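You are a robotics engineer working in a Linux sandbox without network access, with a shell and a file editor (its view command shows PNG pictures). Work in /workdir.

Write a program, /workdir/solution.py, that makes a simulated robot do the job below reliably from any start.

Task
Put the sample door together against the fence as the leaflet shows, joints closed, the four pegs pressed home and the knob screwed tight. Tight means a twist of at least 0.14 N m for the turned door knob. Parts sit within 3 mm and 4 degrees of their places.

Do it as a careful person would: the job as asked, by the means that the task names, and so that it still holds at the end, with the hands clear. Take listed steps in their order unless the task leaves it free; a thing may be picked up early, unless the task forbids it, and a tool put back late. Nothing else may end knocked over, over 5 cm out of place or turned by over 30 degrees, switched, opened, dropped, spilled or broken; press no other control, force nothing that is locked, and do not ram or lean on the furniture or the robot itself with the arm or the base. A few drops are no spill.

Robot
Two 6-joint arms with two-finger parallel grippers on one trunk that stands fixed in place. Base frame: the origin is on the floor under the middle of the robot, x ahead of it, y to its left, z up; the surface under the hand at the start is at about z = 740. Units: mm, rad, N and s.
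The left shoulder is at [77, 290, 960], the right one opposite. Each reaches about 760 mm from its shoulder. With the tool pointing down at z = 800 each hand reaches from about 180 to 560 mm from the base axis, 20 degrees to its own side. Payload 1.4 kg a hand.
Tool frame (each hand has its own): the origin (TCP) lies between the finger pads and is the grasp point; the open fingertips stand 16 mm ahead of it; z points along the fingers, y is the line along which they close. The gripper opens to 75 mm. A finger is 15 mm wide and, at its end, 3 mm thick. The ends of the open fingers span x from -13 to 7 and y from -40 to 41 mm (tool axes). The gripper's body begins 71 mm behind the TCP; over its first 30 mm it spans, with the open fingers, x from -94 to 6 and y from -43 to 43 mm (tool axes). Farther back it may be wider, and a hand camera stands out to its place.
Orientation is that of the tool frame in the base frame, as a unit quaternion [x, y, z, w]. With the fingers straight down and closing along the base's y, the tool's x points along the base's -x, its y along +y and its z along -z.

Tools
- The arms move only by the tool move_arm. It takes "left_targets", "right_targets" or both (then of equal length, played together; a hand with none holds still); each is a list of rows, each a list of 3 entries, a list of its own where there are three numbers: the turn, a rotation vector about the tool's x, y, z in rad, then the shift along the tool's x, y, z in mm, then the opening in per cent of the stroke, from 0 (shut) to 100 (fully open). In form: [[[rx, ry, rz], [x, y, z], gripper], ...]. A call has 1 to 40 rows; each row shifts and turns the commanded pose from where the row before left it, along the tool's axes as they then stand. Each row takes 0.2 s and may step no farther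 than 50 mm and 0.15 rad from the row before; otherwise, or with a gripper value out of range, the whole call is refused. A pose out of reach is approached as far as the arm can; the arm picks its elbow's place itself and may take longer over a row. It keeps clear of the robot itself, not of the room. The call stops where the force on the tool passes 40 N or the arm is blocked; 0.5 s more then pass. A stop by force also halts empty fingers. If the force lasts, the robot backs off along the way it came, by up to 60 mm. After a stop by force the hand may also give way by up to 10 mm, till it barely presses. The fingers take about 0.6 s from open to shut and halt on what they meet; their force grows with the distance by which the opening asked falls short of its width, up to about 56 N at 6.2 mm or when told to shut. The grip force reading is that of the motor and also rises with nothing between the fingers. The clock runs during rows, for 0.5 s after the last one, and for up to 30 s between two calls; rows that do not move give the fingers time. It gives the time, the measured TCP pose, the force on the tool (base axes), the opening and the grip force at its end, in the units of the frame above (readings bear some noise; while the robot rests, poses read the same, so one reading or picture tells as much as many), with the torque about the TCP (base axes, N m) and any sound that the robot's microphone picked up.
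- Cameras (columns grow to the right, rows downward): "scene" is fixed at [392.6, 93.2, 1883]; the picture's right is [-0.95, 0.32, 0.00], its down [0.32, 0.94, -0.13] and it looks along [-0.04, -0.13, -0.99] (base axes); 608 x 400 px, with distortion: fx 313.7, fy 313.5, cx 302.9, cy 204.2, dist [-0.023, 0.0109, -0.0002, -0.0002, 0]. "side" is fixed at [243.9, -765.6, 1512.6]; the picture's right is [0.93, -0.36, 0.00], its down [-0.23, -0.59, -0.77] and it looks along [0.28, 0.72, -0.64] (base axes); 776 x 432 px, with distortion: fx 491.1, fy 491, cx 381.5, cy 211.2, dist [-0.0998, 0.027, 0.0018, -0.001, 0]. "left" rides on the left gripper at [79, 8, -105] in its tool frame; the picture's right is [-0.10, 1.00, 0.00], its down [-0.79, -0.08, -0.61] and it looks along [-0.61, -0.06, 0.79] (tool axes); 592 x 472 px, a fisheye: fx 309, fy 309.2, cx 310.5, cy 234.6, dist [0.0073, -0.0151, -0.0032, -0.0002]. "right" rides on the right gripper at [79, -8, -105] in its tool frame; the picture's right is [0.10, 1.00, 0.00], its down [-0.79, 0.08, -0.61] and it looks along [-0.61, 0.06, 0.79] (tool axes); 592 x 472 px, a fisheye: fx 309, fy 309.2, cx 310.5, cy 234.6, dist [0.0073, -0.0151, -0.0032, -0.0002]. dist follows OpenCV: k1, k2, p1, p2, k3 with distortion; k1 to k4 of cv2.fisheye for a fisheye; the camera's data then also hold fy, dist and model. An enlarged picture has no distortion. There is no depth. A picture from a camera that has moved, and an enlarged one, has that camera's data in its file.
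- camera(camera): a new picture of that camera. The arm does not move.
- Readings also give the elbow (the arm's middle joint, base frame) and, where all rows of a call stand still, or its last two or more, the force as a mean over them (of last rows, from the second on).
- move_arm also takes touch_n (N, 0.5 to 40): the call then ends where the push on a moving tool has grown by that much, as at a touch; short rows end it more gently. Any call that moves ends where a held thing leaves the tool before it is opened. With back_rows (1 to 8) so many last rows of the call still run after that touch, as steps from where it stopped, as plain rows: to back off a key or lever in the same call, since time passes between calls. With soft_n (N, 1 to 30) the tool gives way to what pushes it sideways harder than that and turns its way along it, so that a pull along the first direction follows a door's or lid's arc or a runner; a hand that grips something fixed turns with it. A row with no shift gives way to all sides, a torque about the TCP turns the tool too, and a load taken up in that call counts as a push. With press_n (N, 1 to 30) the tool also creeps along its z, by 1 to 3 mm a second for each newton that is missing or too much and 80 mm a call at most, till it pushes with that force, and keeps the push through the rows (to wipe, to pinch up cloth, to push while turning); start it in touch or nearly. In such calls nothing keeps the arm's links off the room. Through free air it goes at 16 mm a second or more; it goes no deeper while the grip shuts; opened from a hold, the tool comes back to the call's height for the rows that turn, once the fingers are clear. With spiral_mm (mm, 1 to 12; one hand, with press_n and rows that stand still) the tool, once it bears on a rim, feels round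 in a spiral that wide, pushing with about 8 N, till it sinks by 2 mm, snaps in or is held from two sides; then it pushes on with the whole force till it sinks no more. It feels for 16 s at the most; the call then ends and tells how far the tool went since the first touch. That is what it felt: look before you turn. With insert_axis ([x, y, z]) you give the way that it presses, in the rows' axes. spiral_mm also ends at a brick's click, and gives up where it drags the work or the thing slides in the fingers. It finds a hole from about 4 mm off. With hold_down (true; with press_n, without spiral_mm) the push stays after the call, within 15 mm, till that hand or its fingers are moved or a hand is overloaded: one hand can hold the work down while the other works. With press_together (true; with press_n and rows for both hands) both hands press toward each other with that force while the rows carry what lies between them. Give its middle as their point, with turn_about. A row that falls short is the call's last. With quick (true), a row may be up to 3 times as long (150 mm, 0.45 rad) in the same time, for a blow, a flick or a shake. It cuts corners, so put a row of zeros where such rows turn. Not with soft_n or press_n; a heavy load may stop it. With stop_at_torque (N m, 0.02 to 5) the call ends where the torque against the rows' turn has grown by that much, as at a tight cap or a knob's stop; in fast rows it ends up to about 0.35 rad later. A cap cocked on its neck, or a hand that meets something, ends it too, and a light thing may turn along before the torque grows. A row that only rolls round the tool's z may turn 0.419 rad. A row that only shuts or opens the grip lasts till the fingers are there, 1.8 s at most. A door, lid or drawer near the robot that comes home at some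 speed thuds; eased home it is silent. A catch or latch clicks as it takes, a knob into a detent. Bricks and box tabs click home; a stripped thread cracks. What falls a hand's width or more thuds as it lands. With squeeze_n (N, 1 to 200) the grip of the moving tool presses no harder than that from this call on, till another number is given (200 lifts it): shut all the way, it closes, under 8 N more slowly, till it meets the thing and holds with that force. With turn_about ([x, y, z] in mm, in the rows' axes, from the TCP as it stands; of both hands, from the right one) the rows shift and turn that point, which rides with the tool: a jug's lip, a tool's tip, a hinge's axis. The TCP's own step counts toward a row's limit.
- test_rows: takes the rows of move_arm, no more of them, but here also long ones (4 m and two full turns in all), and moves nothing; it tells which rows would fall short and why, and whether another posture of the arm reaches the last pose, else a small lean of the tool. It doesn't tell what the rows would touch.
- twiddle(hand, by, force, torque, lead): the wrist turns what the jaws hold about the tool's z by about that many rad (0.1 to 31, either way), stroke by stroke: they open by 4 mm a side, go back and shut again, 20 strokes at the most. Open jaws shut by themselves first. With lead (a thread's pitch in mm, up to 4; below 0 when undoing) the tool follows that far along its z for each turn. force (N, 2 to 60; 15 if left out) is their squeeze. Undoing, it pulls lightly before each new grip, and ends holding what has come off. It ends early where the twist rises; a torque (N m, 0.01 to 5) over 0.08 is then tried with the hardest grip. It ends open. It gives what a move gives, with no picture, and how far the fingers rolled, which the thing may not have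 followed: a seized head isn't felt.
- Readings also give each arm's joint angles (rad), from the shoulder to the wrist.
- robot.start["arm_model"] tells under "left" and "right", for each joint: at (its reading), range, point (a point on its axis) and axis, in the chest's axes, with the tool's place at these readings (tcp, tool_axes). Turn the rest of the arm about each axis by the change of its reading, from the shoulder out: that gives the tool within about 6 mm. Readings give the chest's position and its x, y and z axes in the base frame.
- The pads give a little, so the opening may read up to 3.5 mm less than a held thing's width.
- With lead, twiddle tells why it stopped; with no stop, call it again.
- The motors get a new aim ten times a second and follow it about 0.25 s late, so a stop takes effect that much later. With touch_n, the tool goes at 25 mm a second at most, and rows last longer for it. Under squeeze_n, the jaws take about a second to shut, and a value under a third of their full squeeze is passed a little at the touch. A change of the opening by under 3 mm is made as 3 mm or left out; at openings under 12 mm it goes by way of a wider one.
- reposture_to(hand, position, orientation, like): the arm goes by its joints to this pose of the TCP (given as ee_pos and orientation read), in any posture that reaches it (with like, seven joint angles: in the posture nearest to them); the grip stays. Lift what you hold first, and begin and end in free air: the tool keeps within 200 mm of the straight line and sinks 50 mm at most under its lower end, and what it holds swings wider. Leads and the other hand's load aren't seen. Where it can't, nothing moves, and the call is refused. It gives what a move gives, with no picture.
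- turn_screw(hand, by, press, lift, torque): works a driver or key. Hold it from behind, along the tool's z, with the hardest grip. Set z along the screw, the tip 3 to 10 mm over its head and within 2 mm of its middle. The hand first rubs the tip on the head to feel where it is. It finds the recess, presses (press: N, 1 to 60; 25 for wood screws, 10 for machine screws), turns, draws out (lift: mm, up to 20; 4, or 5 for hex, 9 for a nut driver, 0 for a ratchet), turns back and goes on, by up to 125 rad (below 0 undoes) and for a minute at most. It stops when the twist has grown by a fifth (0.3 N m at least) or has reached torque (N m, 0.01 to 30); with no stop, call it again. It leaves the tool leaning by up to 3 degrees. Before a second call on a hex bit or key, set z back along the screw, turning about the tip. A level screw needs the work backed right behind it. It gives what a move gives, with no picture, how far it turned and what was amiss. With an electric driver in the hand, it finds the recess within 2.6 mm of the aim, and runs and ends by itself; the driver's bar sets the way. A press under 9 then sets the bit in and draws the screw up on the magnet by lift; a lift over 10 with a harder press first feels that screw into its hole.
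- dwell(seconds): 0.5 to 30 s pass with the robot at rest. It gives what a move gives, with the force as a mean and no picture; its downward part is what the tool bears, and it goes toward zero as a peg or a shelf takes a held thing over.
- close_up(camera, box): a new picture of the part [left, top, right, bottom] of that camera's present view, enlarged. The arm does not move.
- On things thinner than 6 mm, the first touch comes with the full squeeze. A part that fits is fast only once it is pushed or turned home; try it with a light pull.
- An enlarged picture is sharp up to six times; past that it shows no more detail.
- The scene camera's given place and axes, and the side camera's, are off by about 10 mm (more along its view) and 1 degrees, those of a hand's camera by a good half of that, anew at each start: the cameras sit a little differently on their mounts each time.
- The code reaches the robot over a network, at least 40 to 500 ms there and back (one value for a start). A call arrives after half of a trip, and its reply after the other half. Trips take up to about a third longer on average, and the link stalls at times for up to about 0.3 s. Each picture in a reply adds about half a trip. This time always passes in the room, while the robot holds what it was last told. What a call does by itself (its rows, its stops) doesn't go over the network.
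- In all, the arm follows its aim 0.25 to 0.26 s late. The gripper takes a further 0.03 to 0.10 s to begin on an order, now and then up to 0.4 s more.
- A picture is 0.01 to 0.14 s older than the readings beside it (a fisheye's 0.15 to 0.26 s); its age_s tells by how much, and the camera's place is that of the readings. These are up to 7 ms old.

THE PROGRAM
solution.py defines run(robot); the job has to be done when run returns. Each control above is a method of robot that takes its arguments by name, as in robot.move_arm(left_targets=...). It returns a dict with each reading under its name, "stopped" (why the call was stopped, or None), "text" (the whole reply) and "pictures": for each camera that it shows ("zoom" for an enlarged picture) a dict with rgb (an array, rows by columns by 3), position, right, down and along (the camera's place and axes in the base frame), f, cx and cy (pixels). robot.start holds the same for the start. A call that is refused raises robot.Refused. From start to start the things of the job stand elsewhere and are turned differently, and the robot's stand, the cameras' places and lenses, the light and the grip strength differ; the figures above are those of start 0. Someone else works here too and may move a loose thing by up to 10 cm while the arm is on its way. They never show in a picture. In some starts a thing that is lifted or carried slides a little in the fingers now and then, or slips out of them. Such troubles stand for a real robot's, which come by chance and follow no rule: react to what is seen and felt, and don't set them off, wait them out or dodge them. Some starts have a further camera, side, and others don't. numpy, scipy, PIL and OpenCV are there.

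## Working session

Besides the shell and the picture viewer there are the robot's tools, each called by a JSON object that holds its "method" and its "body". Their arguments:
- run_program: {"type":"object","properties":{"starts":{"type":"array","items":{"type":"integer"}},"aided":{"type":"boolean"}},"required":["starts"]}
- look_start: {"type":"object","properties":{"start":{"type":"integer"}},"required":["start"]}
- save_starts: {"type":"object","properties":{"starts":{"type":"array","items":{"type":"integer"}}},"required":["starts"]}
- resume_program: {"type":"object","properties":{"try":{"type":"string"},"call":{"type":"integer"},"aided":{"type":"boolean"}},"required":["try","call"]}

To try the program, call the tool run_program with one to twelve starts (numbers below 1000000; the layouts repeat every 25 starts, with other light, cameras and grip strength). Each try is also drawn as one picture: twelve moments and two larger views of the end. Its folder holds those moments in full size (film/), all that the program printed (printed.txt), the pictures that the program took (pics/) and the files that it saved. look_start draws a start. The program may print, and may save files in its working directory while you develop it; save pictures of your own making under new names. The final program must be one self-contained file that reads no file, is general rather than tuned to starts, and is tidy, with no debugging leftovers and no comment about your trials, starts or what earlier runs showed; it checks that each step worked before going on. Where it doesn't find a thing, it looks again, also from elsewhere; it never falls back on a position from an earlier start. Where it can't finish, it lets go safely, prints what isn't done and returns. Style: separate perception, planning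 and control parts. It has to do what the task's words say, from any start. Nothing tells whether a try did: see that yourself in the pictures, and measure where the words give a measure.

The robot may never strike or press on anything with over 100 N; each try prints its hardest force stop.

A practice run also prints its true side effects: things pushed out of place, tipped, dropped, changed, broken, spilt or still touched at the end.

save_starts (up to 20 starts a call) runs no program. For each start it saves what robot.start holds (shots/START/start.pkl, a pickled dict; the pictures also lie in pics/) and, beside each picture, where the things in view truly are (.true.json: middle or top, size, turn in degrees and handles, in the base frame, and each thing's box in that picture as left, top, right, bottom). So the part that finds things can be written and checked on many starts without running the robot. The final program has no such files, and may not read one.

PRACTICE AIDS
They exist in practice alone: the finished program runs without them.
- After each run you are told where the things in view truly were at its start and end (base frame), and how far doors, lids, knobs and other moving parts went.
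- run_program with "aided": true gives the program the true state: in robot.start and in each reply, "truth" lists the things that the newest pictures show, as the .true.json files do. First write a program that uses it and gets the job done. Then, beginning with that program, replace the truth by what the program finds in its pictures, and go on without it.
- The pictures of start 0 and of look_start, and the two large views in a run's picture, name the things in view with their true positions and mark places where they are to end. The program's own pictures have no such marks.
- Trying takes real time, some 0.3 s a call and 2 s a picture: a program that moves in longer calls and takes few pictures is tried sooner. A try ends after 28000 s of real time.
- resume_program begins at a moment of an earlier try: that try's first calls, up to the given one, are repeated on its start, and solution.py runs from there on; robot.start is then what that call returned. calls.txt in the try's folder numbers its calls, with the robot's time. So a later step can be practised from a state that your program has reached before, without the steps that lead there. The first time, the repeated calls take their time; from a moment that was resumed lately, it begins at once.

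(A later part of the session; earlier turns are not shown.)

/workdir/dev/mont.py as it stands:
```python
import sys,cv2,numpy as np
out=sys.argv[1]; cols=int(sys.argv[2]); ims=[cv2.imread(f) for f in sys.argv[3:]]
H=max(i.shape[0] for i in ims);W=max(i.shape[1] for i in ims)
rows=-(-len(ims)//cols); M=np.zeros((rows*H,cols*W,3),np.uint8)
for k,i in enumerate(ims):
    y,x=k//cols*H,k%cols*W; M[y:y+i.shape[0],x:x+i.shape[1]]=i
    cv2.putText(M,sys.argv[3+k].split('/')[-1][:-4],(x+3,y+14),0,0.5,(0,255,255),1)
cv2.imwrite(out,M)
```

```bash
cd /workdir; cat src/70_job.py; cat dev/harness.py dev/sol_full.py dev/ed.py dev/show.sh
```

```text
# ----------------------------------------------------------------------------
# The job
# ----------------------------------------------------------------------------

TRIES = 8


class Job:
    """Does whatever the bench shows to be next in the leaflet's order, till nothing is left."""

    def __init__(self, robot):
        self.worker = Worker(robot)
        self.bench = self.worker.bench
        self.door = Door(self.bench)
        self.begun = set()
        self.tries = collections.Counter()
        self.pushes = collections.Counter()
        self.silent = collections.Counter()
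        self.closed_at = None
        self.tight = False

    def next_step(self):
        """What isn't done yet, and the method with its arguments that does it; None when the door is finished."""
        filled, strays = self.door.filled(), self.door.strays()
        empty = next((slot for slot in SLOTS if slot not in filled), None)
        short = self.short_slots(filled)
        holes = [] if empty else [functools.partial(self.door.hole, slot, side, filled[slot]) for slot, side in HOLES]
        pegged = [self.door.standing_at("peg", hole()) in self.bench.ties for hole in holes]
        wanted = empty.kind if empty else "knob" if all(pegged) else "peg"
        if strays and (short or [part.kind for part in strays] != [wanted]):
            return f"clearing the {strays[0].kind} out of the way", self.clear, strays[0]
        upcoming = TONGUED if TONGUED in filled and filled[TONGUED].pose[0, 3] < TONGUED.mouth - 10 else empty
        crooked = set(short) <= {upcoming} and self.crooked_rail(upcoming, filled)
        if crooked:
            return f"squaring the rails for {upcoming.name}", self.square, crooked, filled
        if short:
            last = list(filled)[-1]
            slot = next((slot for slot in short if slot in RAILS and last is not TONGUED), last)
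            return f"pushing {slot.name} home", self.push_home, slot, filled[slot]
        if empty:
            return f"laying {empty.name}", self.lay, empty
        if not all(pegged):
            number = pegged.index(False)
            return f"pressing peg {number + 1} home", self.fit_peg, holes[number], filled[HOLES[number][0]]
        if not self.tight:
            return "screwing the knob tight", self.fit_knob, functools.partial(self.door.stud, filled[TONGUED])
        return None

    def short_slots(self, filled):
        """The slots whose parts have yet to be pushed home.

        The tongued stile takes all others along. It is closed by a firm push, and again if it has given since.
        """
        if TONGUED in filled and filled[TONGUED].pose[0, 3] > TONGUED.mouth:
            return [TONGUED] if self.closed_at is None or filled[TONGUED].pose[0, 3] < self.closed_at - 0.9 else []
        return [slot for slot, part in filled.items() if slot.lacking(part) > 2.5]

    def crooked_rail(self, slot, filled):
        """The rail whose rear tenon has to be set right before a slot's part can come in; None if both will do."""
        if slot not in (*BOARDS, TONGUED):
            return None
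        outward = [(self.door.tenon(rail, filled[rail], -1)[1] - filled[GROOVED].pose[1, 3]) * side - HOLE_Y
                   for rail, side in zip(RAILS, both(1))]
        narrowest, widest, skew = (-1.2, 1.2, 2.5) if slot is TONGUED else (-2.5, 6, 3.5)
        if narrowest < sum(outward) < widest and abs(outward[1] - outward[0]) / 2 < skew:
            return None
        return RAILS[np.argmax(np.abs(outward))]

    def choose(self, kind, goal):
        """The loose part of a kind to take next: one that is in the way, else the nearest that a hand can take."""
        if not any(part.kind == kind for part in self.door.loose()):
            self.worker.survey()
            self.worker.scout(kind)
        strays = self.door.strays()

        def rank(part):
            awkward = part.has_fallen or part.bottom < -5 or not is_level(part)
            return part not in strays, awkward, round(part.middle[0] / 20), -abs(part.middle[1])
        parts = sorted((part for part in self.door.loose() if part.kind == kind), key=rank)
        if not parts:
            raise Trouble(f"no loose {kind} is to be seen")
        return next((part for part in parts if len(parts) == 1 or self.worker.planner.fetch(part, goal)), parts[0])

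    def clear(self, part):
        self.worker.take(part, Goal([], usual_grips(part.kind)), aside=True)

    def lay(self, slot, part=None):
        """Set a part down at the entry of its slot. One that has got stuck on its way in is drawn back first."""
        arm = self.worker.take(part or self.choose(slot.kind, slot.goal), slot.goal)
        if part and arm.load[0, 3] > slot.entry[0, 3] + 2:
            self.worker.withdraw(arm, slot.entry[0, 3])
        self.pushes[slot] = 0
        tolerance = spread(1.5, 1.5, 1.2, 1) if slot in BOARDS else np.r_[1.5, 0.6, spread(0, 0.7, 1.2, 1)[2:]]
        point = (-slot.rear * 99, 1, 0) if slot in RAILS else (0, 0, 0)
        self.worker.put(arm, lambda: self.door.entry(slot), tolerance, point)

    def push_home(self, slot, part):
        """Push a part home, more firmly the second time. If it stays short after that, lay it anew."""
        tries = self.pushes[slot]
        self.pushes[slot] += 1
        if tries >= (4 if slot is TONGUED else 2) and slot.lacking(part) > 2.5 and not self.door.pegged:
            self.lay(slot, part)
        elif slot is TONGUED:
            self.close(part)
        else:
            self.worker.shove(part, lambda: self.door.home(slot, part), slot.rear, 8.0 if tries else 3.0)
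        if slot.lacking(part) <= 2.5:
            self.pushes[slot] = 0
            filled = self.door.filled()
            for held in RAILS if slot is TONGUED else {slot} & {*BOARDS}:
                self.bench.tie(filled[held], filled[GROOVED], filled[GROOVED].pose @ inverse(GROOVED.place) @ held.place)

    def close(self, stile):
        """Push the tongued stile over the tenons. If one end hangs back, that end is pushed level first."""
        x, yaw = stile.pose[0, 3], yaw_of(stile.pose)
        if abs(yaw) > 0.02 and TONGUED.mouth - 3 < x < TONGUED.place[0, 3] - 4:
            aim = flat(x + HOLE_Y * abs(yaw) + 2, 3 * self.door.middle_line(TONGUED) - 2 * stile.pose[1, 3])
            self.worker.shove(stile, lambda: aim, TONGUED.rear, 4.0, along=math.copysign(80, yaw))
            return
        self.worker.shove(stile, lambda: self.door.home(TONGUED, stile), TONGUED.rear, 8.0,
                          mouth=TONGUED.mouth if x < TONGUED.mouth + 4 else None)
        if TONGUED.lacking(stile) <= 2:
            self.closed_at = min(stile.pose[0, 3], TONGUED.place[0, 3] + 0.3)
        elif stile.pose[0, 3] < TONGUED.mouth:
            self.pushes[TONGUED] += 1

    def square(self, slot, filled):
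        rail = filled[slot]
        place = shifted(slot.place, x=-slot.lacking(rail), y=filled[GROOVED].pose[1, 3])
        self.worker.steer(rail, slot.rear, place)

    def fit_peg(self, hole, stile):
        """A peg is home once it has been heard to snap in. If it stays high, the frame is closed again first."""
        goal = Goal([hole(), raised(hole(), PEG_SEAT - THICKNESS)], usual_grips("peg"))
        standing = self.door.standing_at("peg", hole())
        peg = standing or self.choose("peg", goal)
        arm = self.worker.take(peg, goal)
        snaps = arm.snaps
        if standing:
            self.worker.sink(arm, hole())
        else:
            self.worker.seek(arm, hole)
        self.door.pegged = self.door.filled()
        self.bench.built_in.update([peg, *self.door.pegged.values()])
        self.worker.press(arm, snaps)
        height = max(arm.load[2, 3], PEG_SEAT)
        self.worker.let_go(arm, pose((*hole()[:2, 3], height)))
        if arm.snaps == snaps:
            if height > PEG_SEAT + 3:
                self.closed_at = None
                raise Trouble("the peg sticks in its hole")
            self.silent[peg] += 1
            if self.silent[peg] < 3:
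                raise Trouble("the peg hasn't snapped in")
            print(f"While {self.task}: it is down as far as it goes, but it wasn't heard to snap in.")
        self.bench.tie(peg, stile, raised(hole(), PEG_SEAT - THICKNESS))

    def fit_knob(self, stud):
        goal = Goal([raised(stud(), -8)], round_grips("knob", (TURNING_TILT,)))
        knob = self.door.standing_at("knob", stud())
        if knob is None:
            knob = self.choose("knob", goal)
            self.worker.start_thread(self.worker.take(knob, goal), stud)
        self.bench.built_in.add(knob)
        grip = goal.grips[0]
        arm = max(self.worker.arms, key=lambda arm: np.subtract(*self.worker.planner.sweep(arm, knob.pose, grip.tool))
                  - 0.8 * arm.parked)
        self.worker.screw(arm, knob, stud, grip)
        self.tight, self.closed_at = True, None

    def advance(self):
        """Do the next step. Tells if there was none left."""
        if self.bench.stale:
            self.worker.survey()
        step = self.next_step()
        if step is None:
            return True
        self.task, method, *arguments = step
        if self.task not in self.begun:
            self.begun.add(self.task)
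            self.tries.clear()
        self.tries[self.task] += 1
        method(*arguments)
        return False

    def run(self):
        self.task = "finding the parts"
        for _ in range(120):
            try:
                if self.advance():
                    self.worker.survey()
                    if self.next_step() is None:
                        print("The door is finished.")
                        return
            except Trouble as trouble:
                print(f"While {self.task}: {trouble}.")
                self.tries["trouble"] += 0.4
                with contextlib.suppress(Trouble):
                    self.worker.recover()
            if max(self.tries.values(), default=0) > TRIES:
                break
        print(f"Not done: {self.task} and the steps after it.")
        with contextlib.suppress(Trouble):
            self.worker.recover()
            for arm in self.worker.arms:
                self.worker.park(arm)


def run(robot):
    Job(robot).run()
"""dev: logging hooks. use: from harness import *; hook(robot)"""
import sys; sys.path.insert(0,'/workdir/dev')
import lib
from lib import *
import traceback,os
class G: n=0; K=None; truth=[]; f=None; robot=None; calls=0; t=0; pics=True; stop=None
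def log(*a):
    if G.f is None: G.f=open('log.txt','w')
    print(f'[{G.calls}]',*a,file=G.f); G.f.flush()
def v(x,n=1): return '('+' '.join(f'{a:.{n}f}' for a in np.ravel(x))+')'
def ps(P): return v([*P[:3,3],np.degrees(yaw_of(P)),np.degrees(lean_of(P))])
def ts(T): return v([*T[:3,3],np.degrees(heading(T)),np.degrees(np.arccos(np.clip(-T[2,2],-1,1)))])
def es(e): return v(np.r_[e[:3],np.degrees(e[3:])])
class Logged:
    def __init__(s,r): s._r=r; s.start=r.start; s.Refused=r.Refused
    def __getattr__(s,name):
        f=getattr(s._r,name)
        def call(**k):
            out=f(**k); G.calls+=1; G.t=out.get('t',G.t)
            if 'truth' in out and out.get('pictures'): G.truth=out['truth']
            opts={a:b for a,b in k.items() if 'targets' not in a}
            opts.pop('squeeze_n',0)
            if out.get('stopped') or (name not in('camera','close_up') and opts): log(name,opts,'STOP:',out.get('stopped'),[(a,b) for a,b in out.items() if not any(a.startswith(p) for p in('left_','right_','chest','text','truth','pictures','stopped','left joints','right joints'))])
            elif any('heard' in a or 'sound' in a or 'reach' in a for a in out): log(name,[(a,b) for a,b in out.items() if 'heard' in a or 'sound' in a or 'reach' in a])
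            return out
        return call
def truth_of(part):
    if G.K is None: return ''
    c=[t for t in G.truth if KINDS.get(t['name'])==part.kind]
    if not c: return 'T?'
    t=min(c,key=lambda t:np.linalg.norm(carry(inverse(G.K),t['centre'])-part.middle))
    return 'T'+v([*(carry(inverse(G.K),t['centre'])-part.middle),wrap(np.radians(t['yaw']+(-90 if part.kind=='tongued stile' else 90)))*57.3,t['tilt']])
def trace(cls,name,show):
    f=getattr(cls,name)
    def g(self,*a,**k):
        n=G.calls
        try: r=f(self,*a,**k)
        except Trouble as e: log(name,'TROUBLE',e); raise
        s=show(self,r,G.calls-n,*a,**k)
        if s is not None: log(name,s)
        return r
    setattr(cls,name,g)
def show_look(b,r,n,arm,*unsure):
    view,fit=r; G.n+=1
    if G.pics: cv2.imwrite(f'v{G.n:03d}.jpg',draw(view,b.bodies+view.riders,1.5),[1,80])
    d=gap(arm.calibration.camera,view.pose); tool=view.pose@inverse(arm.mount); d=gap(arm.calibration.camera@inverse(arm.mount),tool)
    s=f'#{G.n} {arm.side[0]} {ts(tool)} sh {fit.share:.2f}/{fit.count} d{es(d)} n{n}'
    for p in list(unsure)+([arm.held] if arm.held else []): s+=f' | {p.kind[:7]} {ps(p.pose)} {fit.shares.get(p,-1):.2f}/{fit.counts.get(p,0)} {truth_of(p)}'
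    low=[f'{p.kind[:5]}{v(p.pose[:2,3],0)}{fit.shares[p]:.2f}/{fit.counts[p]}' for p in b.parts if fit.counts.get(p,0)>100 and fit.shares[p]<.4]
    return s+(' LOW '+' '.join(low) if low else '')
RAW=[]
def door(w): log('DOOR',' '.join(f'{p.kind[:5]}{ps(p.pose)}{truth_of(p)}' for p in w.bench.parts if abs(p.pose[1,3])<140))
def hook(robot):
    if 'truth' in robot.start:
        k=[t for t in robot.start['truth'] if 'kit' in t['name']]
        if k: G.K=flat(*k[0]['centre'][:2],0,757)
    trace(Bench,'look',show_look)
    trace(Bench,'survey',lambda b,r,n:' '.join(f'{p.kind[:7]}{ps(p.pose)}' for p in b.parts))
    trace(Bench,'inspect',lambda b,r,n,arm,p:f'{p.kind} {ps(p.pose)}')
    trace(Arm,'settle',lambda a,r,n,T,tol,point=(0,0,0),**k:f'{n}x left {es(a.error(T,point))}' if n else None)
    trace(Arm,'line',lambda a,r,n,T,*x,**k:f'{ts(T)} err {es(a.error(T))} F{v(a.reply[a.side+"_wrist_force"])}'+(f' load {ps(a.load)}' if a.held else '')+(f' f{v(x[1],0)}' if len(x)>1 and np.any(x[1]) else ''))
    trace(Arm,'push',lambda a,r,n,q,f,p:f'f{v(f,0)} F{v(a.reply[a.side+"_wrist_force"])} load {ps(a.load)}')
    trace(Arm,'thrust',lambda a,r,n,q,f0,f,p:f'f{v(f,0)} F{v(a.reply[a.side+"_wrist_force"])} load {ps(a.load)}')
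    trace(Arm,'dip',lambda a,r,n,d,p:f'{d:.1f} -> {ps(a.load) if a.held else ts(a.tool)}')
    trace(Arm,'orbit',lambda a,r,n,s0,c,ang,*x,**k:f'{np.degrees(ang):.0f} -> {ts(a.tool)} lag{v(np.degrees(a.command-a.joints-a.lag.lead(a.joints,0)))} tw {a.twist:.2f} M{v(a.reply[a.side+"_torque"],2)} F{v(a.reply[a.side+"_wrist_force"])} w{a.opening} g{a.reply[a.side+"_gripper_force"]}'+(f' load {ps(a.load)}' if a.held else ''))
    trace(Arm,'swing',lambda a,r,n,T,*x,**k:f'{a.side[0]} {ts(T)} err {es(a.error(T))}')
    trace(Worker,'pick',lambda w,r,n,arm,p,g:f'{p.kind} opening {arm.opening} force {arm.reply[arm.side+"_gripper_force"]}')
    trace(Planner,'fetch',lambda w,r,n,p,*a:f'{p.kind} '+(f'{r[0].side} grip {ts(r[1].tool)} open {r[1].opening:.0f} final {r[2]}' if r else 'None'))
    trace(Seeker,'missed',lambda s,r,n,o:f'{v(o,2)} next {v(s.best(),2)}')
    run0=Arm.run; raw=open('raw.txt','w'); dg=lambda x:v(np.degrees(x),2)
    def run(a,path,force=None,point=TIP):
        q0=a.joints
        try: run0(a,path,force,point)
        finally: print(f'[{G.calls}]',a.side[0],len(path),'q',v(np.degrees(a.joints),1),'want',dg(path[-1]-q0),'miss',dg(a.joints-path[-1]),'lag',dg(a.command-a.joints),'bias',dg(a.lag.lead(a.joints,0)),'M',v(a.reply[a.side+'_torque'],2),'F',v(a.reply[a.side+'_wrist_force']),'el',v(a.reply[a.side+'_elbow'],0),'' if force is None else 'touch',file=raw,flush=True)
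    Arm.run=run
    adv=Job.advance
    def advance(j):
        if not j.bench.stale:
            G.step=getattr(G,'step',0)+1; st=j.next_step(); checkpoint(j,f'{G.calls}'); log('=====',st and st[0],f't={G.t:.0f} real={time.time()-G.t0:.0f}')
            if G.stop and G.stop(j,st): raise KeyError('stop')
        return adv(j)
    Job.advance=advance; G.t0=time.time()
    G.robot=Logged(robot); return G.robot
def guarded(f,robot):
    t=time.time()
    try: f(hook(robot))
    except Exception: log(traceback.format_exc()); print(traceback.format_exc()[-900:])
    print('real %.0f s, cpu %.0f s, looks %d'%(time.time()-t,time.process_time(),G.n))

class _P(pickle.Pickler):
    def persistent_id(s,o): return 'robot' if isinstance(o,Logged) else None
class _U(pickle.Unpickler):
    def persistent_load(s,i): return G.robot
def checkpoint(w,name):
    with open(f'cp_{name}.pkl','wb') as f: _P(f).dump((w,G.calls,G.K,G.n))
    door(w)
def restore(path):
    w,G.calls,G.K,G.n=_U(open('/workdir/runs/'+path,'rb')).load()
    b=w.bench; N={s.name:s for s in SLOTS}
    if getattr(w.door,'pegged',None): w.door.pegged={N[k.name]:p for k,p in w.door.pegged.items()}
    w.pushes=collections.Counter({N[k.name]:p for k,p in w.pushes.items()})
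    if not hasattr(w,'silent'): w.silent=collections.Counter()
    for a in w.worker.arms: a.snaps=getattr(a,'snaps',0)
    for p in w.bench.parts+[a.held for a in w.worker.arms if a.held]: p.shape=SHAPES[p.kind]
    if not hasattr(b,'mistaken'): b.mistaken=[]
    if not hasattr(w,'begun'): w.begun=set()
    if not hasattr(b,'ties'):
        b.ties={}; b.built_in=set(); w.door.pegged=None; w.tight=False; f=w.door.filled()
        for sl in BOARDS:
            if sl in f and sl.lacking(f[sl])<3: b.tie(f[sl],f[GROOVED],f[GROOVED].pose@inverse(GROOVED.place)@sl.place)
        for sl,sd in HOLES if b.fastened else ():
            h=w.door.hole(sl,sd,f[sl]); p=w.door.standing_at('peg',h)
            if p in b.fastened: b.tie(p,f[sl],raised(h,-15)); w.door.pegged=f; b.built_in.update(f.values())
    return w
def pick_cp(robot,*paths):
    """the checkpoint whose time matches this resume"""
    def t(p):
        run,n=p.split(':'); return next(float(l.split()[1]) for l in open(f'/workdir/runs/{run}/calls.txt') if l.split()[0]==n)
    p=min(paths,key=lambda p:abs(t(p)-robot.start['t'])); return p.replace(':','/cp_')+'.pkl'
import sys; sys.path.insert(0,'/workdir/dev')
from harness import *
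def run(robot): guarded(lambda r: Job(r).run(), robot)
def sub(f,a,b,n=1):
    f='/workdir/'+f; s=open(f).read(); assert s.count(a)>=1,(f,a); open(f,'w').write(s.replace(a,b) if n==0 else s.replace(a,b,n))
def between(f,a,b,new):
    f='/workdir/'+f; s=open(f).read(); i=s.index(a); j=s.index(b,i) if b else len(s); open(f,'w').write(s[:i]+new+s[j:])
#!/bin/bash
# show.sh run from to [grep -v pattern]
awk -F'[][]' -v a=$2 -v b=$3 '$2>=a && $2<=b' /workdir/runs/$1/log.txt | grep -vE "DOOR|survey|inspect${4:+|$4}" | sed -E 's/ F\([^)]*\)//; s/ n[0-9] \|//; s/ d\(([^ ]+ [^ ]+ [^ ]+) [^)]*\)/ d(\1)/; s/ err \(([^ ]+ [^ ]+ [^ ]+) [^)]*\)/ e(\1)/; s/-0\.0/0/g; s/\.0([ )])/\1/g; s/; the commanded pose.*//' | cut -c1-${W:-170}
```

```bash
cd /workdir; grep -E "=====|TROUBLE" runs/039_start207/log.txt | cut -c1-130 | head -70; cat runs/039_start207/printed.txt | head -30
```

```text
[35] ===== pushing the right rail home t=81 real=184
[47] ===== laying the left rail t=102 real=208
[97] ===== pushing the left rail home t=208 real=337
[107] ===== laying board 1 t=228 real=358
[129] ===== pushing board 1 home t=272 real=408
[148] ===== laying board 2 t=317 real=467
[168] ===== pushing board 2 home t=362 real=515
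[187] ===== squaring the rails for board 3 t=406 real=572
[196] ===== laying board 3 t=421 real=587
[223] ===== pushing board 3 home t=474 real=644
[239] ===== laying board 4 t=505 real=683
[312] ===== pushing board 4 home t=648 real=839
[326] ===== squaring the rails for the tongued stile t=675 real=870
[336] ===== laying the tongued stile t=700 real=889
[361] ===== pushing the tongued stile home t=742 real=956
[382] ===== pressing peg 1 home t=777 real=1020
[419] ===== pressing peg 2 home t=830 real=1099
[671] ===== pressing peg 2 home t=1193 real=1559
[1889] ===== pressing peg 2 home t=2947 real=3773
While laying board 4: no hand can push the board.
While laying board 4: no hand can push the board.
While pressing peg 2 home: the peg doesn't stay where it is seen.
While pressing peg 2 home: the peg doesn't stay where it is seen.
While pressing peg 2 home: the peg doesn't stay where it is seen.
While pressing peg 2 home: the peg doesn't stay where it is seen.
While pressing peg 2 home: the peg doesn't stay where it is seen.
While pressing peg 2 home: the peg doesn't stay where it is seen.
While pressing peg 2 home: the peg doesn't stay where it is seen.
While pressing peg 2 home: the peg doesn't stay where it is seen.
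While pressing peg 2 home: the peg doesn't stay where it is seen.
Not done: pressing peg 2 home and the steps after it.
real 5130 s, cpu 554 s, looks 819
```

```bash
cd /workdir; grep -E "=====|TROUBLE" runs/039_start220/log.txt | cut -c1-130 | head -50; python3 dev/jumps.py 2>/dev/null | tail -20; cat dev/jumps.py
```

```text
[37] ===== pushing the right rail home t=90 real=204
[47] ===== laying the left rail t=111 real=229
[86] swing TROUBLE the left arm stopped short: stopped in row 12 (left hand): the held thing left the tool; the commanded pose is 
[118] ===== pushing the left rail home t=267 real=407
[132] ===== laying board 1 t=302 real=439
[157] ===== pushing board 1 home t=360 real=507
[169] ===== pushing board 1 home t=393 real=542
[186] ===== squaring the rails for board 2 t=427 real=598
[195] ===== laying board 2 t=444 real=615
[218] ===== pushing board 2 home t=498 real=677
[230] ===== pushing board 2 home t=530 real=705
[240] ===== pushing board 2 home t=549 real=730
[273] look TROUBLE the kit doesn't show as expected in the right camera
[276] look TROUBLE the kit doesn't show as expected in the right camera
[280] look TROUBLE the kit doesn't show as expected in the right camera
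[298] look TROUBLE the kit doesn't show as expected in the right camera
[301] look TROUBLE the kit doesn't show as expected in the right camera
[305] look TROUBLE the kit doesn't show as expected in the right camera
[321] look TROUBLE the kit doesn't show as expected in the right camera
[324] look TROUBLE the kit doesn't show as expected in the right camera
[328] look TROUBLE the kit doesn't show as expected in the right camera
[349] settle TROUBLE the right hand is held back by [  1.  -0. -17.] mm
[349] pick TROUBLE the right hand is held back by [  1.  -0. -17.] mm
[368] look TROUBLE the kit doesn't show as expected in the right camera
[371] look TROUBLE the kit doesn't show as expected in the right camera
[375] look TROUBLE the kit doesn't show as expected in the right camera
[409] settle TROUBLE the right hand is held back by [-15.  -1. -20.] mm
[435] settle TROUBLE the right hand is held back by [-14.  -1. -20.] mm
[458] pick TROUBLE the fingers missed the grooved stile
[509] settle TROUBLE the right hand is held back by [ -9.   1. -18.] mm
[509] pick TROUBLE the right hand is held back by [ -9.   1. -18.] mm
[545] settle TROUBLE the right hand is held back by [23.  5. -1.] mm
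[554] settle TROUBLE the right arm stopped short: stopped in row 3 (right hand): the arm was blocked; the commanded pose is now th
[577] pick TROUBLE the fingers missed the grooved stile
[602] pick TROUBLE the fingers missed the grooved stile
[648] look TROUBLE the kit doesn't show as expected in the right camera
[667] look TROUBLE the kit doesn't show as expected in the right camera
[667] pick TROUBLE the kit doesn't show as expected in the right camera
[682] look TROUBLE the kit doesn't show as expected in the right camera
[682] inspect TROUBLE the kit doesn't show as expected in the right camera
[697] look TROUBLE the kit doesn't show as expected in the right camera
[697] pick TROUBLE the kit doesn't show as expected in the right camera
[735] settle TROUBLE the right hand is held back by [5. 1. 0.] mm
[771] ===== clearing the rail out of the way t=1778 real=2445
[784] look TROUBLE the kit doesn't show as expected in the right camera
[787] look TROUBLE the kit doesn't show as expected in the right camera
[810] settle TROUBLE the right hand is held back by [ -1.  -3. -13.] mm
[810] pick TROUBLE the right hand is held back by [ -1.  -3. -13.] mm
[832] settle TROUBLE the right hand is held back by [  0.  -1. -17.] mm
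[832] pick TROUBLE the right hand is held back by [  0.  -1. -17.] mm
import re,sys,glob,numpy as np
for d in sorted(sum((glob.glob(f'/workdir/runs/{p}_start*') for p in sys.argv[1:]),[])):
    known=None; out=[]
    for l in open(d+'/log.txt'):
        n=l.split(']')[0][1:]
        if '] survey' in l and known is None:
            known=[(k,np.array([float(x) for x in s.split()])) for k,s in re.findall(r'(\w+)\(([^)]*)\)',l)]
        m=re.search(r'\] inspect (\w+)(?: stile)? \(([^)]*)\)',l)
        if m and known:
            p=np.array([float(x) for x in m[2].split()]); k=m[1][:7]
            if abs(p[1])>150 or k in('knob',):
                c=[q for kk,q in known if kk==k]
                if c:
                    q=min(c,key=lambda q:np.linalg.norm(q[:2]-p[:2]))
                    if np.linalg.norm(q[:2]-p[:2])>15: out.append(f'[{n}]{k}{p[[0,1,3]].round()}<-{q[[0,1,3]].round()}')
        if 'TROUBLE' in l and ("isn't where" in l or 'gone' in l or "doesn't show" in l) and '] pick' not in l: out.append(f'[{n}]'+l.split('TROUBLE')[1].strip()[:30])
    print(d[-12:],' '.join(out[:7]))
```

```bash
cd /workdir; W=220 dev/show.sh 039_start207 419 475 | head -70
```

```text
[419] look #99 r (94.3 -111.9 70.9 11.8 27.4) sh 0.94/463 d(0.4 -0.7 0.2) peg (106.6 -108.9 0.5 0 0) 0.94/35 T(-1.6 -0.1 2 120 0)
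[419] ===== pressing peg 2 home t=830 real=1099
[419] fetch peg right grip (-8.9 0 38.3 0 20) open 24 final False
[419] fetch peg right grip (-8.9 0 38.3 0 20) open 24 final False
[420] swing r (34.5 -372.4 69.3 -17.9 20) e(-0.8 -1.3 -0.1)
[421] look #100 r (35.1 -372.2 70.7 -17.5 20) sh 0.83/555 d(-0.1 -1.1 1.3) peg (42.9 -375.1 2 0 0) 0.94/80 T(0.1 0.1 -0.5 90 0)
[423] line (34.4 -372.3 62.3 -17.9 20) e(-0.8 0.1 -2.5)
[424] look #101 r (35.7 -372.6 65.9 -17.8 20.6) sh 0.84/538 d(0.5 -0.2 1.2) peg (42.9 -375.1 2 0 0) 0.93/80 T(0.1 0.1 -0.5 90 0)
[425] line (34.4 -372.4 40.3 -17.9 20) e(-0.8 0.6 -0.8)
[427] look #102 r (34.9 -372.8 40.7 -18.3 20.2) sh 0.86/333 d(-0.4 0.1 -0.3) peg (42.5 -374.8 1.7 -17.9 0.1) 0.82/11 T(0.5 -0.2 0.8 90 0)
[427] pick peg opening 6.7 force 49.7
[428] line (34.9 -372.8 60.7 -18.3 20.2) e(-0.1 -0.1 1.2) load (42.3 -374.8 20.5 -18.3 0.4)
[429] line (34.9 -372.7 91 -18.6 19.9) e(-0.7 0.3 0.3) load (42.9 -375.1 51.8 -18.5 0.5)
[430] look #103 r (35.2 -373.5 90.9 -18.8 19.8) sh 0.85/512 d(-0.4 -0.5 0.1) peg (43.1 -376.3 52.9 -18.5 0.7) 1.00/46 T(-0.4 0.2 -1.4 89 1)
[431] swing r (31.2 -210.2 89.9 0.6 20.3) e(-0.6 0.6 -0.5)
[432] look #104 r (31.9 -210.7 90.3 0.2 20.5) sh 0.85/738 d(0.1 0.2 -0.2) peg (40.8 -210.5 52.4 0.4 0.1) 1.00/46 T(-0.8 -0.5 0.1 108 0)
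[433] line (31.1 -210.2 43.4 0.6 20.4) e(-1.6 -0.3 -1.5) load (41.8 -209.7 7.1 0.7 0.3)
[434] look #105 r (33.1 -210 45.2 0.3 20.7) sh 0.84/637 d(0.4 -0.1 0.2) peg (42.2 -209.8 7.3 0.6 0.4) 1.00/46 T(-0.1 -0.2 0.2 108 1)
[436] settle 2x left (0.8 0.4 1 0 -0.2 -0.2)
[437] look #106 r (31.3 -210.2 39.7 0.9 20.1) sh 0.83/629 d(-0.5 0.4 -0.8) peg (39.9 -210 1.7 1.2 0.3) 1.00/46 T(0 0 -0.2 109 0)
[438] dip 2.3 -> (39.4 -210.1 0.4 1.1 0.5)
[439] dip 1.5 -> (39.4 -210 0.4 1.1 0.5)
[441] line (30.8 -210.2 69.3 0.9 19.9) e(-0.7 -0.3 0.7)
[442] look #107 r (31.7 -210 68.9 0.8 19.8) sh 0.85/808 d(0.2 -0.1 0.3) peg (39.9 -209.9 0 1.1 0) 0.88/113 T(-0.9 -0.1 -0.5 109 0)
[442] fetch peg right grip (-8.9 0 38.3 0 20) open 24 final False
[443] swing r (31 -210 69.3 0.9 20) e(-0.8 0.1 -0.1)
[444] look #108 r (31.7 -210.1 69.5 0.9 19.8) sh 0.86/813 d(-0.1 0.1 0.1) peg (40 -210 0 1 0) 0.89/113 T(-1 0 -0.5 109 0)
[446] line (31.1 -210.2 60.3 0.9 20) e(-1 0.3 -3.7)
[447] look #109 r (32.6 -210 64.7 0.8 20.4) sh 0.85/796 d(0.4 0.5 0.7) peg (40 -210 0 0.9 0) 0.88/114 T(-1 0 -0.5 109 0)
[448] line (31.1 -210.1 38.3 0.9 20) e(-1 -0.3 -0.2)
[449] settle 1x left (0.6 -0.3 -0.1 0 0.1 0)
[451] look #110 r (29.3 -210.3 37.3 0.8 19.8) sh 0.83/627 d(-0.1 -0.5 -0.9) peg (40.1 -209.9 -0.9 0.8 0.1) 1.00/34 T(-1.2 -1.1 1.4 109 0)
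[451] pick peg opening 6.7 force 50.3
[452] line (29.3 -210.3 57.3 0.8 19.8) e(0.6 -0.2 0.6) load (39.7 -209.8 18.6 0.8 0.1)
[453] line (28.7 -210.2 90.2 0.8 20) e(0.5 0.1 -0.4) load (39.2 -209.9 52.4 0.8 0.1)
[454] look #111 r (28.1 -210.1 90.8 0.8 19.9) sh 0.85/784 d(-0.2 0.1 0.2) peg (39.1 -209.8 52.7 0.8 0.1) 1.00/40 T(-2 -0.2 0.8 109 0)
[455] swing r (29.2 -151.7 90.2 8 19.9) e(0.2 0 -0.7)
[456] look #112 r (29.2 -151.8 90.9 7.9 19.9) sh 0.88/707 d(0.2 -0.1 0) peg (40 -150.1 52.7 7.8 0.1) 1.00/34 T(-1 -0.9 0.8 116 0)
[457] line (29.2 -151.7 43.7 8 19.9) e(-1.3 -0.2 -1.5) load (41.5 -149.7 7 7.9 0.3)
[458] look #113 r (30.7 -151.1 45.2 8 20.2) sh 0.87/560 d(0.2 0.3 0.1) peg (41.7 -149.4 7.1 7.9 0.3) 1.00/40 T(-1.6 -0.6 1.4 116 0)
[459] settle 1x left (0.7 -0.1 -0.3 0.1 0 -0.1)
[460] look #114 r (30 -151.4 42.1 8.1 19.9) sh 0.89/547 d(0.1 -0.1 0.1) peg (40.8 -149.7 3.9 8 0.1) 1.00/40 T(-1.7 -1.3 0.6 116 0)
[461] dip 4.5 -> (39.1 -150.2 -0.2 8.1 0.5)
[462] dip 1.5 -> (38.9 -150.2 -0.8 8.1 0.6)
[463] dip 1.5 -> (38.8 -150.2 -0.9 8.1 0.6)
[465] line (28 -151.8 69.3 8.3 19.1) e(0.8 0.1 0.5)
[466] look #115 r (27.1 -151.5 68.5 8.3 18.9) sh 0.86/835 d(-0.1 0.3 -0.3) peg (37.8 -150.1 0 8.1 0) 0.87/114 T(-0.8 -0.9 0.5 116 0)
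[466] fetch peg right grip (-8.9 0 38.3 0 20) open 24 final False
[467] swing r (29 -151.4 69.3 8 20) e(-1.1 0.3 -0.3)
[468] look #116 r (29.7 -151.2 69.3 8.1 19.9) sh 0.87/820 d(-0.3 0.5 -0.2) peg (37.7 -150.2 0 8.1 0) 0.89/114 T(-0.7 -0.8 0.5 116 0)
[470] line (28.8 -151.4 60.3 8 20) e(-1.5 -0.7 -1.8)
[471] look #117 r (30.6 -150.9 62.4 7.9 20.4) sh 0.86/778 d(0.2 -0.2 0.4) peg (37.7 -150.2 0 8 0) 0.87/113 T(-0.7 -0.8 0.5 116 0)
[472] line (28.8 -151.4 38.3 8 20) e(-0.7 0.3 -1.3)
[473] settle 1x left (-0.2 -0.1 -0.2 0 0 0.2)
[475] look #118 r (29.2 -151.2 38.4 7.6 20.1) sh 0.87/542 d(0.2 0 0) peg (37.7 -150 0 8 0.1) 1.00/46 T(-0.7 -1 0.5 116 0)
[475] pick peg opening 6.7 force 49.7
```

```bash
cd /workdir; W=240 dev/show.sh 039_start220 195 280 | head -90; grep DOOR runs/039_start220/log.txt | sed -n '7,11p' | cut -c1-600
```

```text
[195] look #47 r (-77.7 110.9 67.4 -0.3 27.5) sh 0.71/2491 d(-1 0 -0.5) rail (21.2 113 0 -179.8 0) 0.84/230 T(-0.2 -1 0 -180 0)
[195] ===== laying board 2 t=444 real=615
[195] fetch board left grip (2.5 1.5 19.9 -90 10) open 57 final True
[195] fetch board left grip (2.5 1.5 19.9 -90 10) open 57 final True
[196] swing r (-278.2 -473.1 230.5 -60.9 2.6) e(-2.2 2.9 -0.9)
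[197] swing l (-36 308.7 67.9 -90.1 10) e(-0.9 -3.7 0)
[198] look #48 l (-35.4 312.5 67.8 -89.2 10) sh 0.53/1720 d(-0.3 0.2 -0.1) board (-38.5 304.4 0 0.2 0) 0.57/468 T(0 0.6 0 0 0)
[200] line (-36 305.9 41.9 -89.8 10) e(-1.1 -0.5 0.2)
[201] look #49 l (-35 306.4 41.2 -89.7 10.1) sh 0.62/1246 d(-0.1 0 -0.5) board (-38.6 304.3 0 0.1 0) 0.64/450 T(0.1 0.7 0 0 0)
[202] line (-36.1 305.8 19.9 -89.9 10) e(-0.4 -0.5 -0.9)
[204] look #50 l (-36.8 306.6 20.3 -89.6 9.8) sh 0.69/701 d(0.1 0.1 -0.3) board (-39.3 304.7 -0.2 0.2 0.7) 0.54/374 T(-0.2 0.4 0.2 0 0)
[204] pick board opening 40.3 force 55.5
[205] line (-36.8 306.6 40.3 -89.6 9.8) e(2.3 0 1.5) load (-41.7 304.7 18.3 0 0.7)
[206] line (-39.1 306.6 72.5 -89.7 9.9) e(1.4 0 1) load (-43.1 304.8 51.1 0 0.8)
[207] swing l (-100.6 3.2 71.5 -89.7 10.4) e(-0.4 -1.6 1.2)
[208] look #51 l (-100.3 5.4 70.9 -89.6 10.3) sh 0.65/460 d(-0.1 0.5 0.6) board (-102.8 3.3 50.9 0.1 0.3) 0.55/368 T(0.3 -0.4 -0.9 0 1)
[209] line (-100.6 3 44 -89.7 10.1) e(-0.1 -0.2 0.4) load (-103 1.1 23.6 0 0.3)
[210] line (-100.6 3 25.5 -89.7 10.1) e(-0.6 0.6 -0.3) load (-102.5 0.3 5.8 0.1 0.2)
[211] look #52 l (-99.7 3.1 25.5 -89.5 10.1) sh 0.58/193 d(0.3 0.7 -0.4) board (-102.2 1 5.7 0.1 0.2) 0.61/368 T(0.7 -1 -0.7 0 0)
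[212] settle 1x left (0.8 -1.3 0.4 0.1 -0.4 -0.1)
[213] look #53 l (-100.1 3.2 22.7 -89.5 10.2) sh 0.62/160 d(0.1 0.1 -0.2) board (-102.7 1 3 0.1 0.4) 0.63/368 T(1.2 -1.1 -1 0 1)
[214] dip 3.6 -> (-103.1 1.5 1.4 0.1 0.6)
[215] dip 2 -> (-103.1 1.6 1 0.1 0.6)
[217] line (-102.6 4.9 67.9 -89.5 9.7) e(-0.5 1.5 -3)
[218] look #54 l (-102.5 2.5 70.1 -89.8 10.2) sh 0.58/973 d(-0.4 -1 -0.8) board (-102.3 0.8 0 -0.1 0) 0.48/442 T(-0.2 -0.8 0 0 0)
[218] ===== pushing board 2 home t=498 real=677
[219] swing l (-279.1 527.1 231.6 58.7 2.5) e(-0.7 1.9 -0.9)
[220] swing r (-140.4 0.9 68.1 -0.1 15) e(-1.2 1 -0.3)
[221] look #55 r (-139.4 -0.5 67.6 -0.4 14.8) sh 0.71/2538 d(-0.1 -0.4 -0.8) board (-102.2 1.8 0 -0.1 0) 0.86/470 T(-0.3 -1.8 0 0 0)
[223] line (-140.4 1.8 21.6 -0.1 15) e(-1.4 -0.4 -2.2)
[225] settle 2x left (-0.3 0.5 0.8 0.2 -0.2 0.3)
[226] line (-124.4 1.3 21.6 -0.1 15) e(7.1 -1.4 -1.4)
[227] line (-130.6 1.3 21.6 -0.1 15) e(-17.4 -6.8 -5.5) f(3 0 0)
[228] line (-117.9 8.6 25.6 -0.6 15) e(0.7 0.3 -0.1)
[229] line (-118.7 8.3 68.2 -0.5 15.2) e(0.4 0.6 0.6)
[230] look #56 r (-118.9 7.6 67.2 -0.5 15.1) sh 0.66/2430 d(0.1 -0.2 -0.3) board (-79.3 5.5 0 1 0) 0.81/467 T(-0.2 -2.6 0 1 0)
[230] ===== pushing board 2 home t=530 real=705
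[231] swing r (-117.2 4.9 68.3 1 20) e(-2.2 0.5 0.8)
[232] look #57 r (-115.7 4.5 66.9 0.5 19.7) sh 0.69/2726 d(-0.7 0.1 -0.5) board (-79.3 4.2 0 1 0) 0.85/472 T(-0.2 -1.3 0 1 0)
[234] line (-117.2 3.6 21.8 1 20) e(-0.3 -0.1 -0.3)
[235] line (-101.2 3.6 21.8 0.9 20) e(5.7 -2 -2)
[236] line (-81.2 3.2 21.8 0.7 20) e(6.8 -2.7 -3.6)
[237] line (-87.3 3.2 21.8 0.7 20) e(-46.9 -9 -13.1) f(8 0 0)
[238] line (-43 13.3 25.8 -2 20) e(-4.4 -4.3 -10.1)
[239] line (-38.7 17.5 68.3 -1.5 21.6) e(0 0.7 0)
[240] look #58 r (-38.8 16.4 68.3 -1.6 21.7) sh 0.78/2239 d(-0.1 -0.4 0) board (-13.5 4.6 0 4 0) 0.88/477 T(-1 -0.8 0 4 0)
[240] ===== pushing board 2 home t=549 real=730
[240] fetch board right grip (2.5 -1.5 19.9 90 10) open 57 final True
[241] swing r (-10.9 3.2 67.9 94 10) e(-3.4 2.7 -1.5)
[242] look #59 r (-7.1 3.5 68.9 93.8 10.3) sh 0.71/920 d(0.3 3 -0.5) board (-13.3 4 0 4.1 0) 0.53/435 T(-1.2 -0.2 0 4 0)
[244] line (-10.7 2.7 41.9 94.1 10) e(0.1 -0.3 1.5)
[245] look #60 r (-11.1 3.2 40.4 94.4 10.1) sh 0.75/793 d(-0.3 0.2 0.1) board (-13.2 4.1 0 4.2 0) 0.63/438 T(-1.3 -0.3 0 4 0)
[246] line (-10.6 2.7 19.9 94.2 10) e(0.7 1.2 0.3)
[248] look #61 r (-11.3 2.8 19.7 94.2 9.8) sh 0.97/199 d(-0.5 1.2 0.1) board (-13.8 4.2 0.1 4.1 0) 0.60/360 T(-0.7 -0.4 -0.1 4 0)
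[248] pick board opening 40.3 force 54.3
[249] line (-18.3 2.6 20.2 90 9.8) e(-4.2 0.5 -0.8) load (-16.4 3.8 1.4 0.2 0.6)
[250] line (-100.5 2.6 20.2 90 9.8) e(-7 1.9 -1.7) load (-95.6 2.3 2.2 -0.1 1.1)
[251] line (-93.5 0.7 41.8 90 10) e(9.9 5 11.4) load (-106.3 -2.9 11 0.2 1.5)
[252] line (-93.5 0.7 21.8 90 10) e(8.4 3.8 0.6) load (-104.6 -1.6 1.7 0 0.9)
[254] line (-104.1 -4.1 67.9 90 9.5) e(-0.6 -1.3 -0.5)
[255] look #62 r (-103.9 -4 69.8 90.1 9.9) sh 0.44/958 d(-0.4 -1.1 1.4) board (-104.8 -1.7 2.5 0 0) 0.54/439 T(-0.7 -0.3 -2.5 0 0) LOW rail(21 115)0.06/224
[258] swing r (-279.1 -472.7 230.7 -61 2.5) e(0.6 0.9 0.9)
[262] fetch board right grip (2.5 -1.5 19.9 90 10) open 57 final False
[263] swing r (-102.3 -3.2 67.9 90 10) e(-1 0 -0.4)
[264] look #63 r (-101.9 -3.2 68.1 89.3 9.8) sh 0.55/1344 d(-0.5 0 -0.1) board (-105 -2.4 2.4 0.1 0) 0.50/435 T(-0.5 0.4 -2.4 0 0)
[266] line (-102.5 -3.9 44.3 90.1 10) e(0.9 0.8 0.2)
[267] look #64 r (-103.2 -4.1 44.2 90 10) sh 0.57/1203 d(0.2 0.7 0.1) board (-105 -2.6 2.4 0.1 0) 0.60/440 T(-0.5 0.6 -2.4 0 0)
[268] line (-102.5 -4.2 22.3 90.1 10) e(-0.6 -0.6 -0.4)
[270] look #65 r (-102.5 -3.4 22.1 90.2 10.1) sh 0.49/565 d(-0.5 0.3 0) board (-104.8 -2.3 2.3 0.2 0.3) 0.60/362 T(-0.6 0.4 -2.3 0 0) LOW groov(26 -2)0.34/318
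[270] pick board opening 40.3 force 54.4
[271] line (-102.5 -3.4 42.1 90.2 10.1) e(7 2.8 10.3) load (-112.5 -5.4 12.1 0.5 1.8)
[272] line (-109.5 -6.2 71.6 90.5 9.8) e(10 4.6 11) load (-123.5 -10.3 41.1 0.6 4.7)
[273] look TROUBLE the kit doesn't show as expected in the right camera
[275] line (-121.5 -9.6 73.2 90.6 10.5) e(6.4 2.3 7.7) load (-132.8 -11.4 46.2 0.7 7.4)
[276] look TROUBLE the kit doesn't show as expected in the right camera
[277] line (-127.9 -11.8 23.4 90.6 11.2) e(-3.6 -4.8 -6.9) load (-128.8 -6.2 10.9 0.5 5.9)
[279] line (-126.9 -9.7 67.9 90.5 11.2) e(-0.8 -0.3 0.1)
[280] look TROUBLE the kit doesn't show as expected in the right camera
[186] DOOR groov(113.4 1.4 -0.0 0.1 0.0)T(-0.4 -0.4 0.0 0.0 0.0) rail(20.7 -110.0 0.0 0.3 0.0)T(0.3 -1.0 -0.0 0.0 0.0) rail(20.9 114.9 -0.0 178.4 0.0)T(0.1 -0.9 0.0 179.0 0.0) board(76.4 1.3 -0.0 0.1 0.0)T(-0.9 -0.3 0.0 0.0 0.0)
[195] DOOR groov(113.6 1.4 -0.0 0.1 0.0)T(-0.6 -0.4 0.0 0.0 0.0) rail(21.0 -110.1 0.0 0.2 0.0)T(-0.0 -0.9 -0.0 0.0 0.0) rail(21.2 113.0 0.0 -179.8 0.0)T(-0.2 -1.0 -0.0 -180.0 0.0) board(76.6 1.3 -0.0 0.1 0.0)T(-1.1 -0.3 0.0 0.0 0.0)
[218] DOOR groov(113.9 1.5 -0.0 0.1 0.0)T(-0.9 -0.5 0.0 0.0 0.0) rail(21.1 -110.1 0.0 0.2 0.0)T(-0.1 -0.9 -0.0 0.0 0.0) rail(21.2 112.9 0.0 -179.8 0.0)T(-0.2 -0.9 -0.0 -180.0 0.0) board(76.9 1.5 -0.0 0.1 0.0)T(-1.4 -0.5 0.0 0.0 0.0) board(-102.3 0.8 0.0 -0.1 0.0)T(-0.2 -0.8 -0.0 0.0 0.0)
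[230] DOOR groov(113.9 1.5 -0.0 0.1 0.0)T(-0.9 -0.5 0.0 0.0 0.0) rail(21.2 -109.9 0.0 0.2 0.0)T(-0.2 -1.1 -0.0 0.0 0.0) rail(21.3 113.5 0.0 179.4 0.0)T(-0.3 -1.5 -0.0 -180.0 0.0) board(76.9 1.5 -0.0 0.1 0.0)T(-1.4 -0.5 0.0 0.0 0.0) board(-79.3 5.5 0.0 1.0 0.0)T(-0.2 -2.6 -0.0 1.0 0.0)
[240] DOOR groov(113.6 1.6 -0.0 0.1 0.0)T(-1.6 -0.6 0.0 0.0 0.0) rail(21.3 -109.9 0.0 0.2 0.0)T(-0.3 -1.1 -0.0 0.0 0.0) rail(21.2 115.3 0.0 178.1 0.0)T(-0.2 -1.3 -0.0 178.0 0.0) board(76.6 1.5 -0.0 0.1 0.0)T(-1.1 -0.6 0.0 0.0 0.0) board(-13.5 4.6 -0.0 4.0 0.0)T(-1.0 -0.8 0.0 4.0 0.0)
```

```bash
cd /workdir; python3 dev/mont.py /tmp/m.jpg 2 runs/039_start220/v056.jpg runs/039_start220/v058.jpg runs/039_start220/v059.jpg runs/039_start220/v062.jpg
```

```text
(no output)
```

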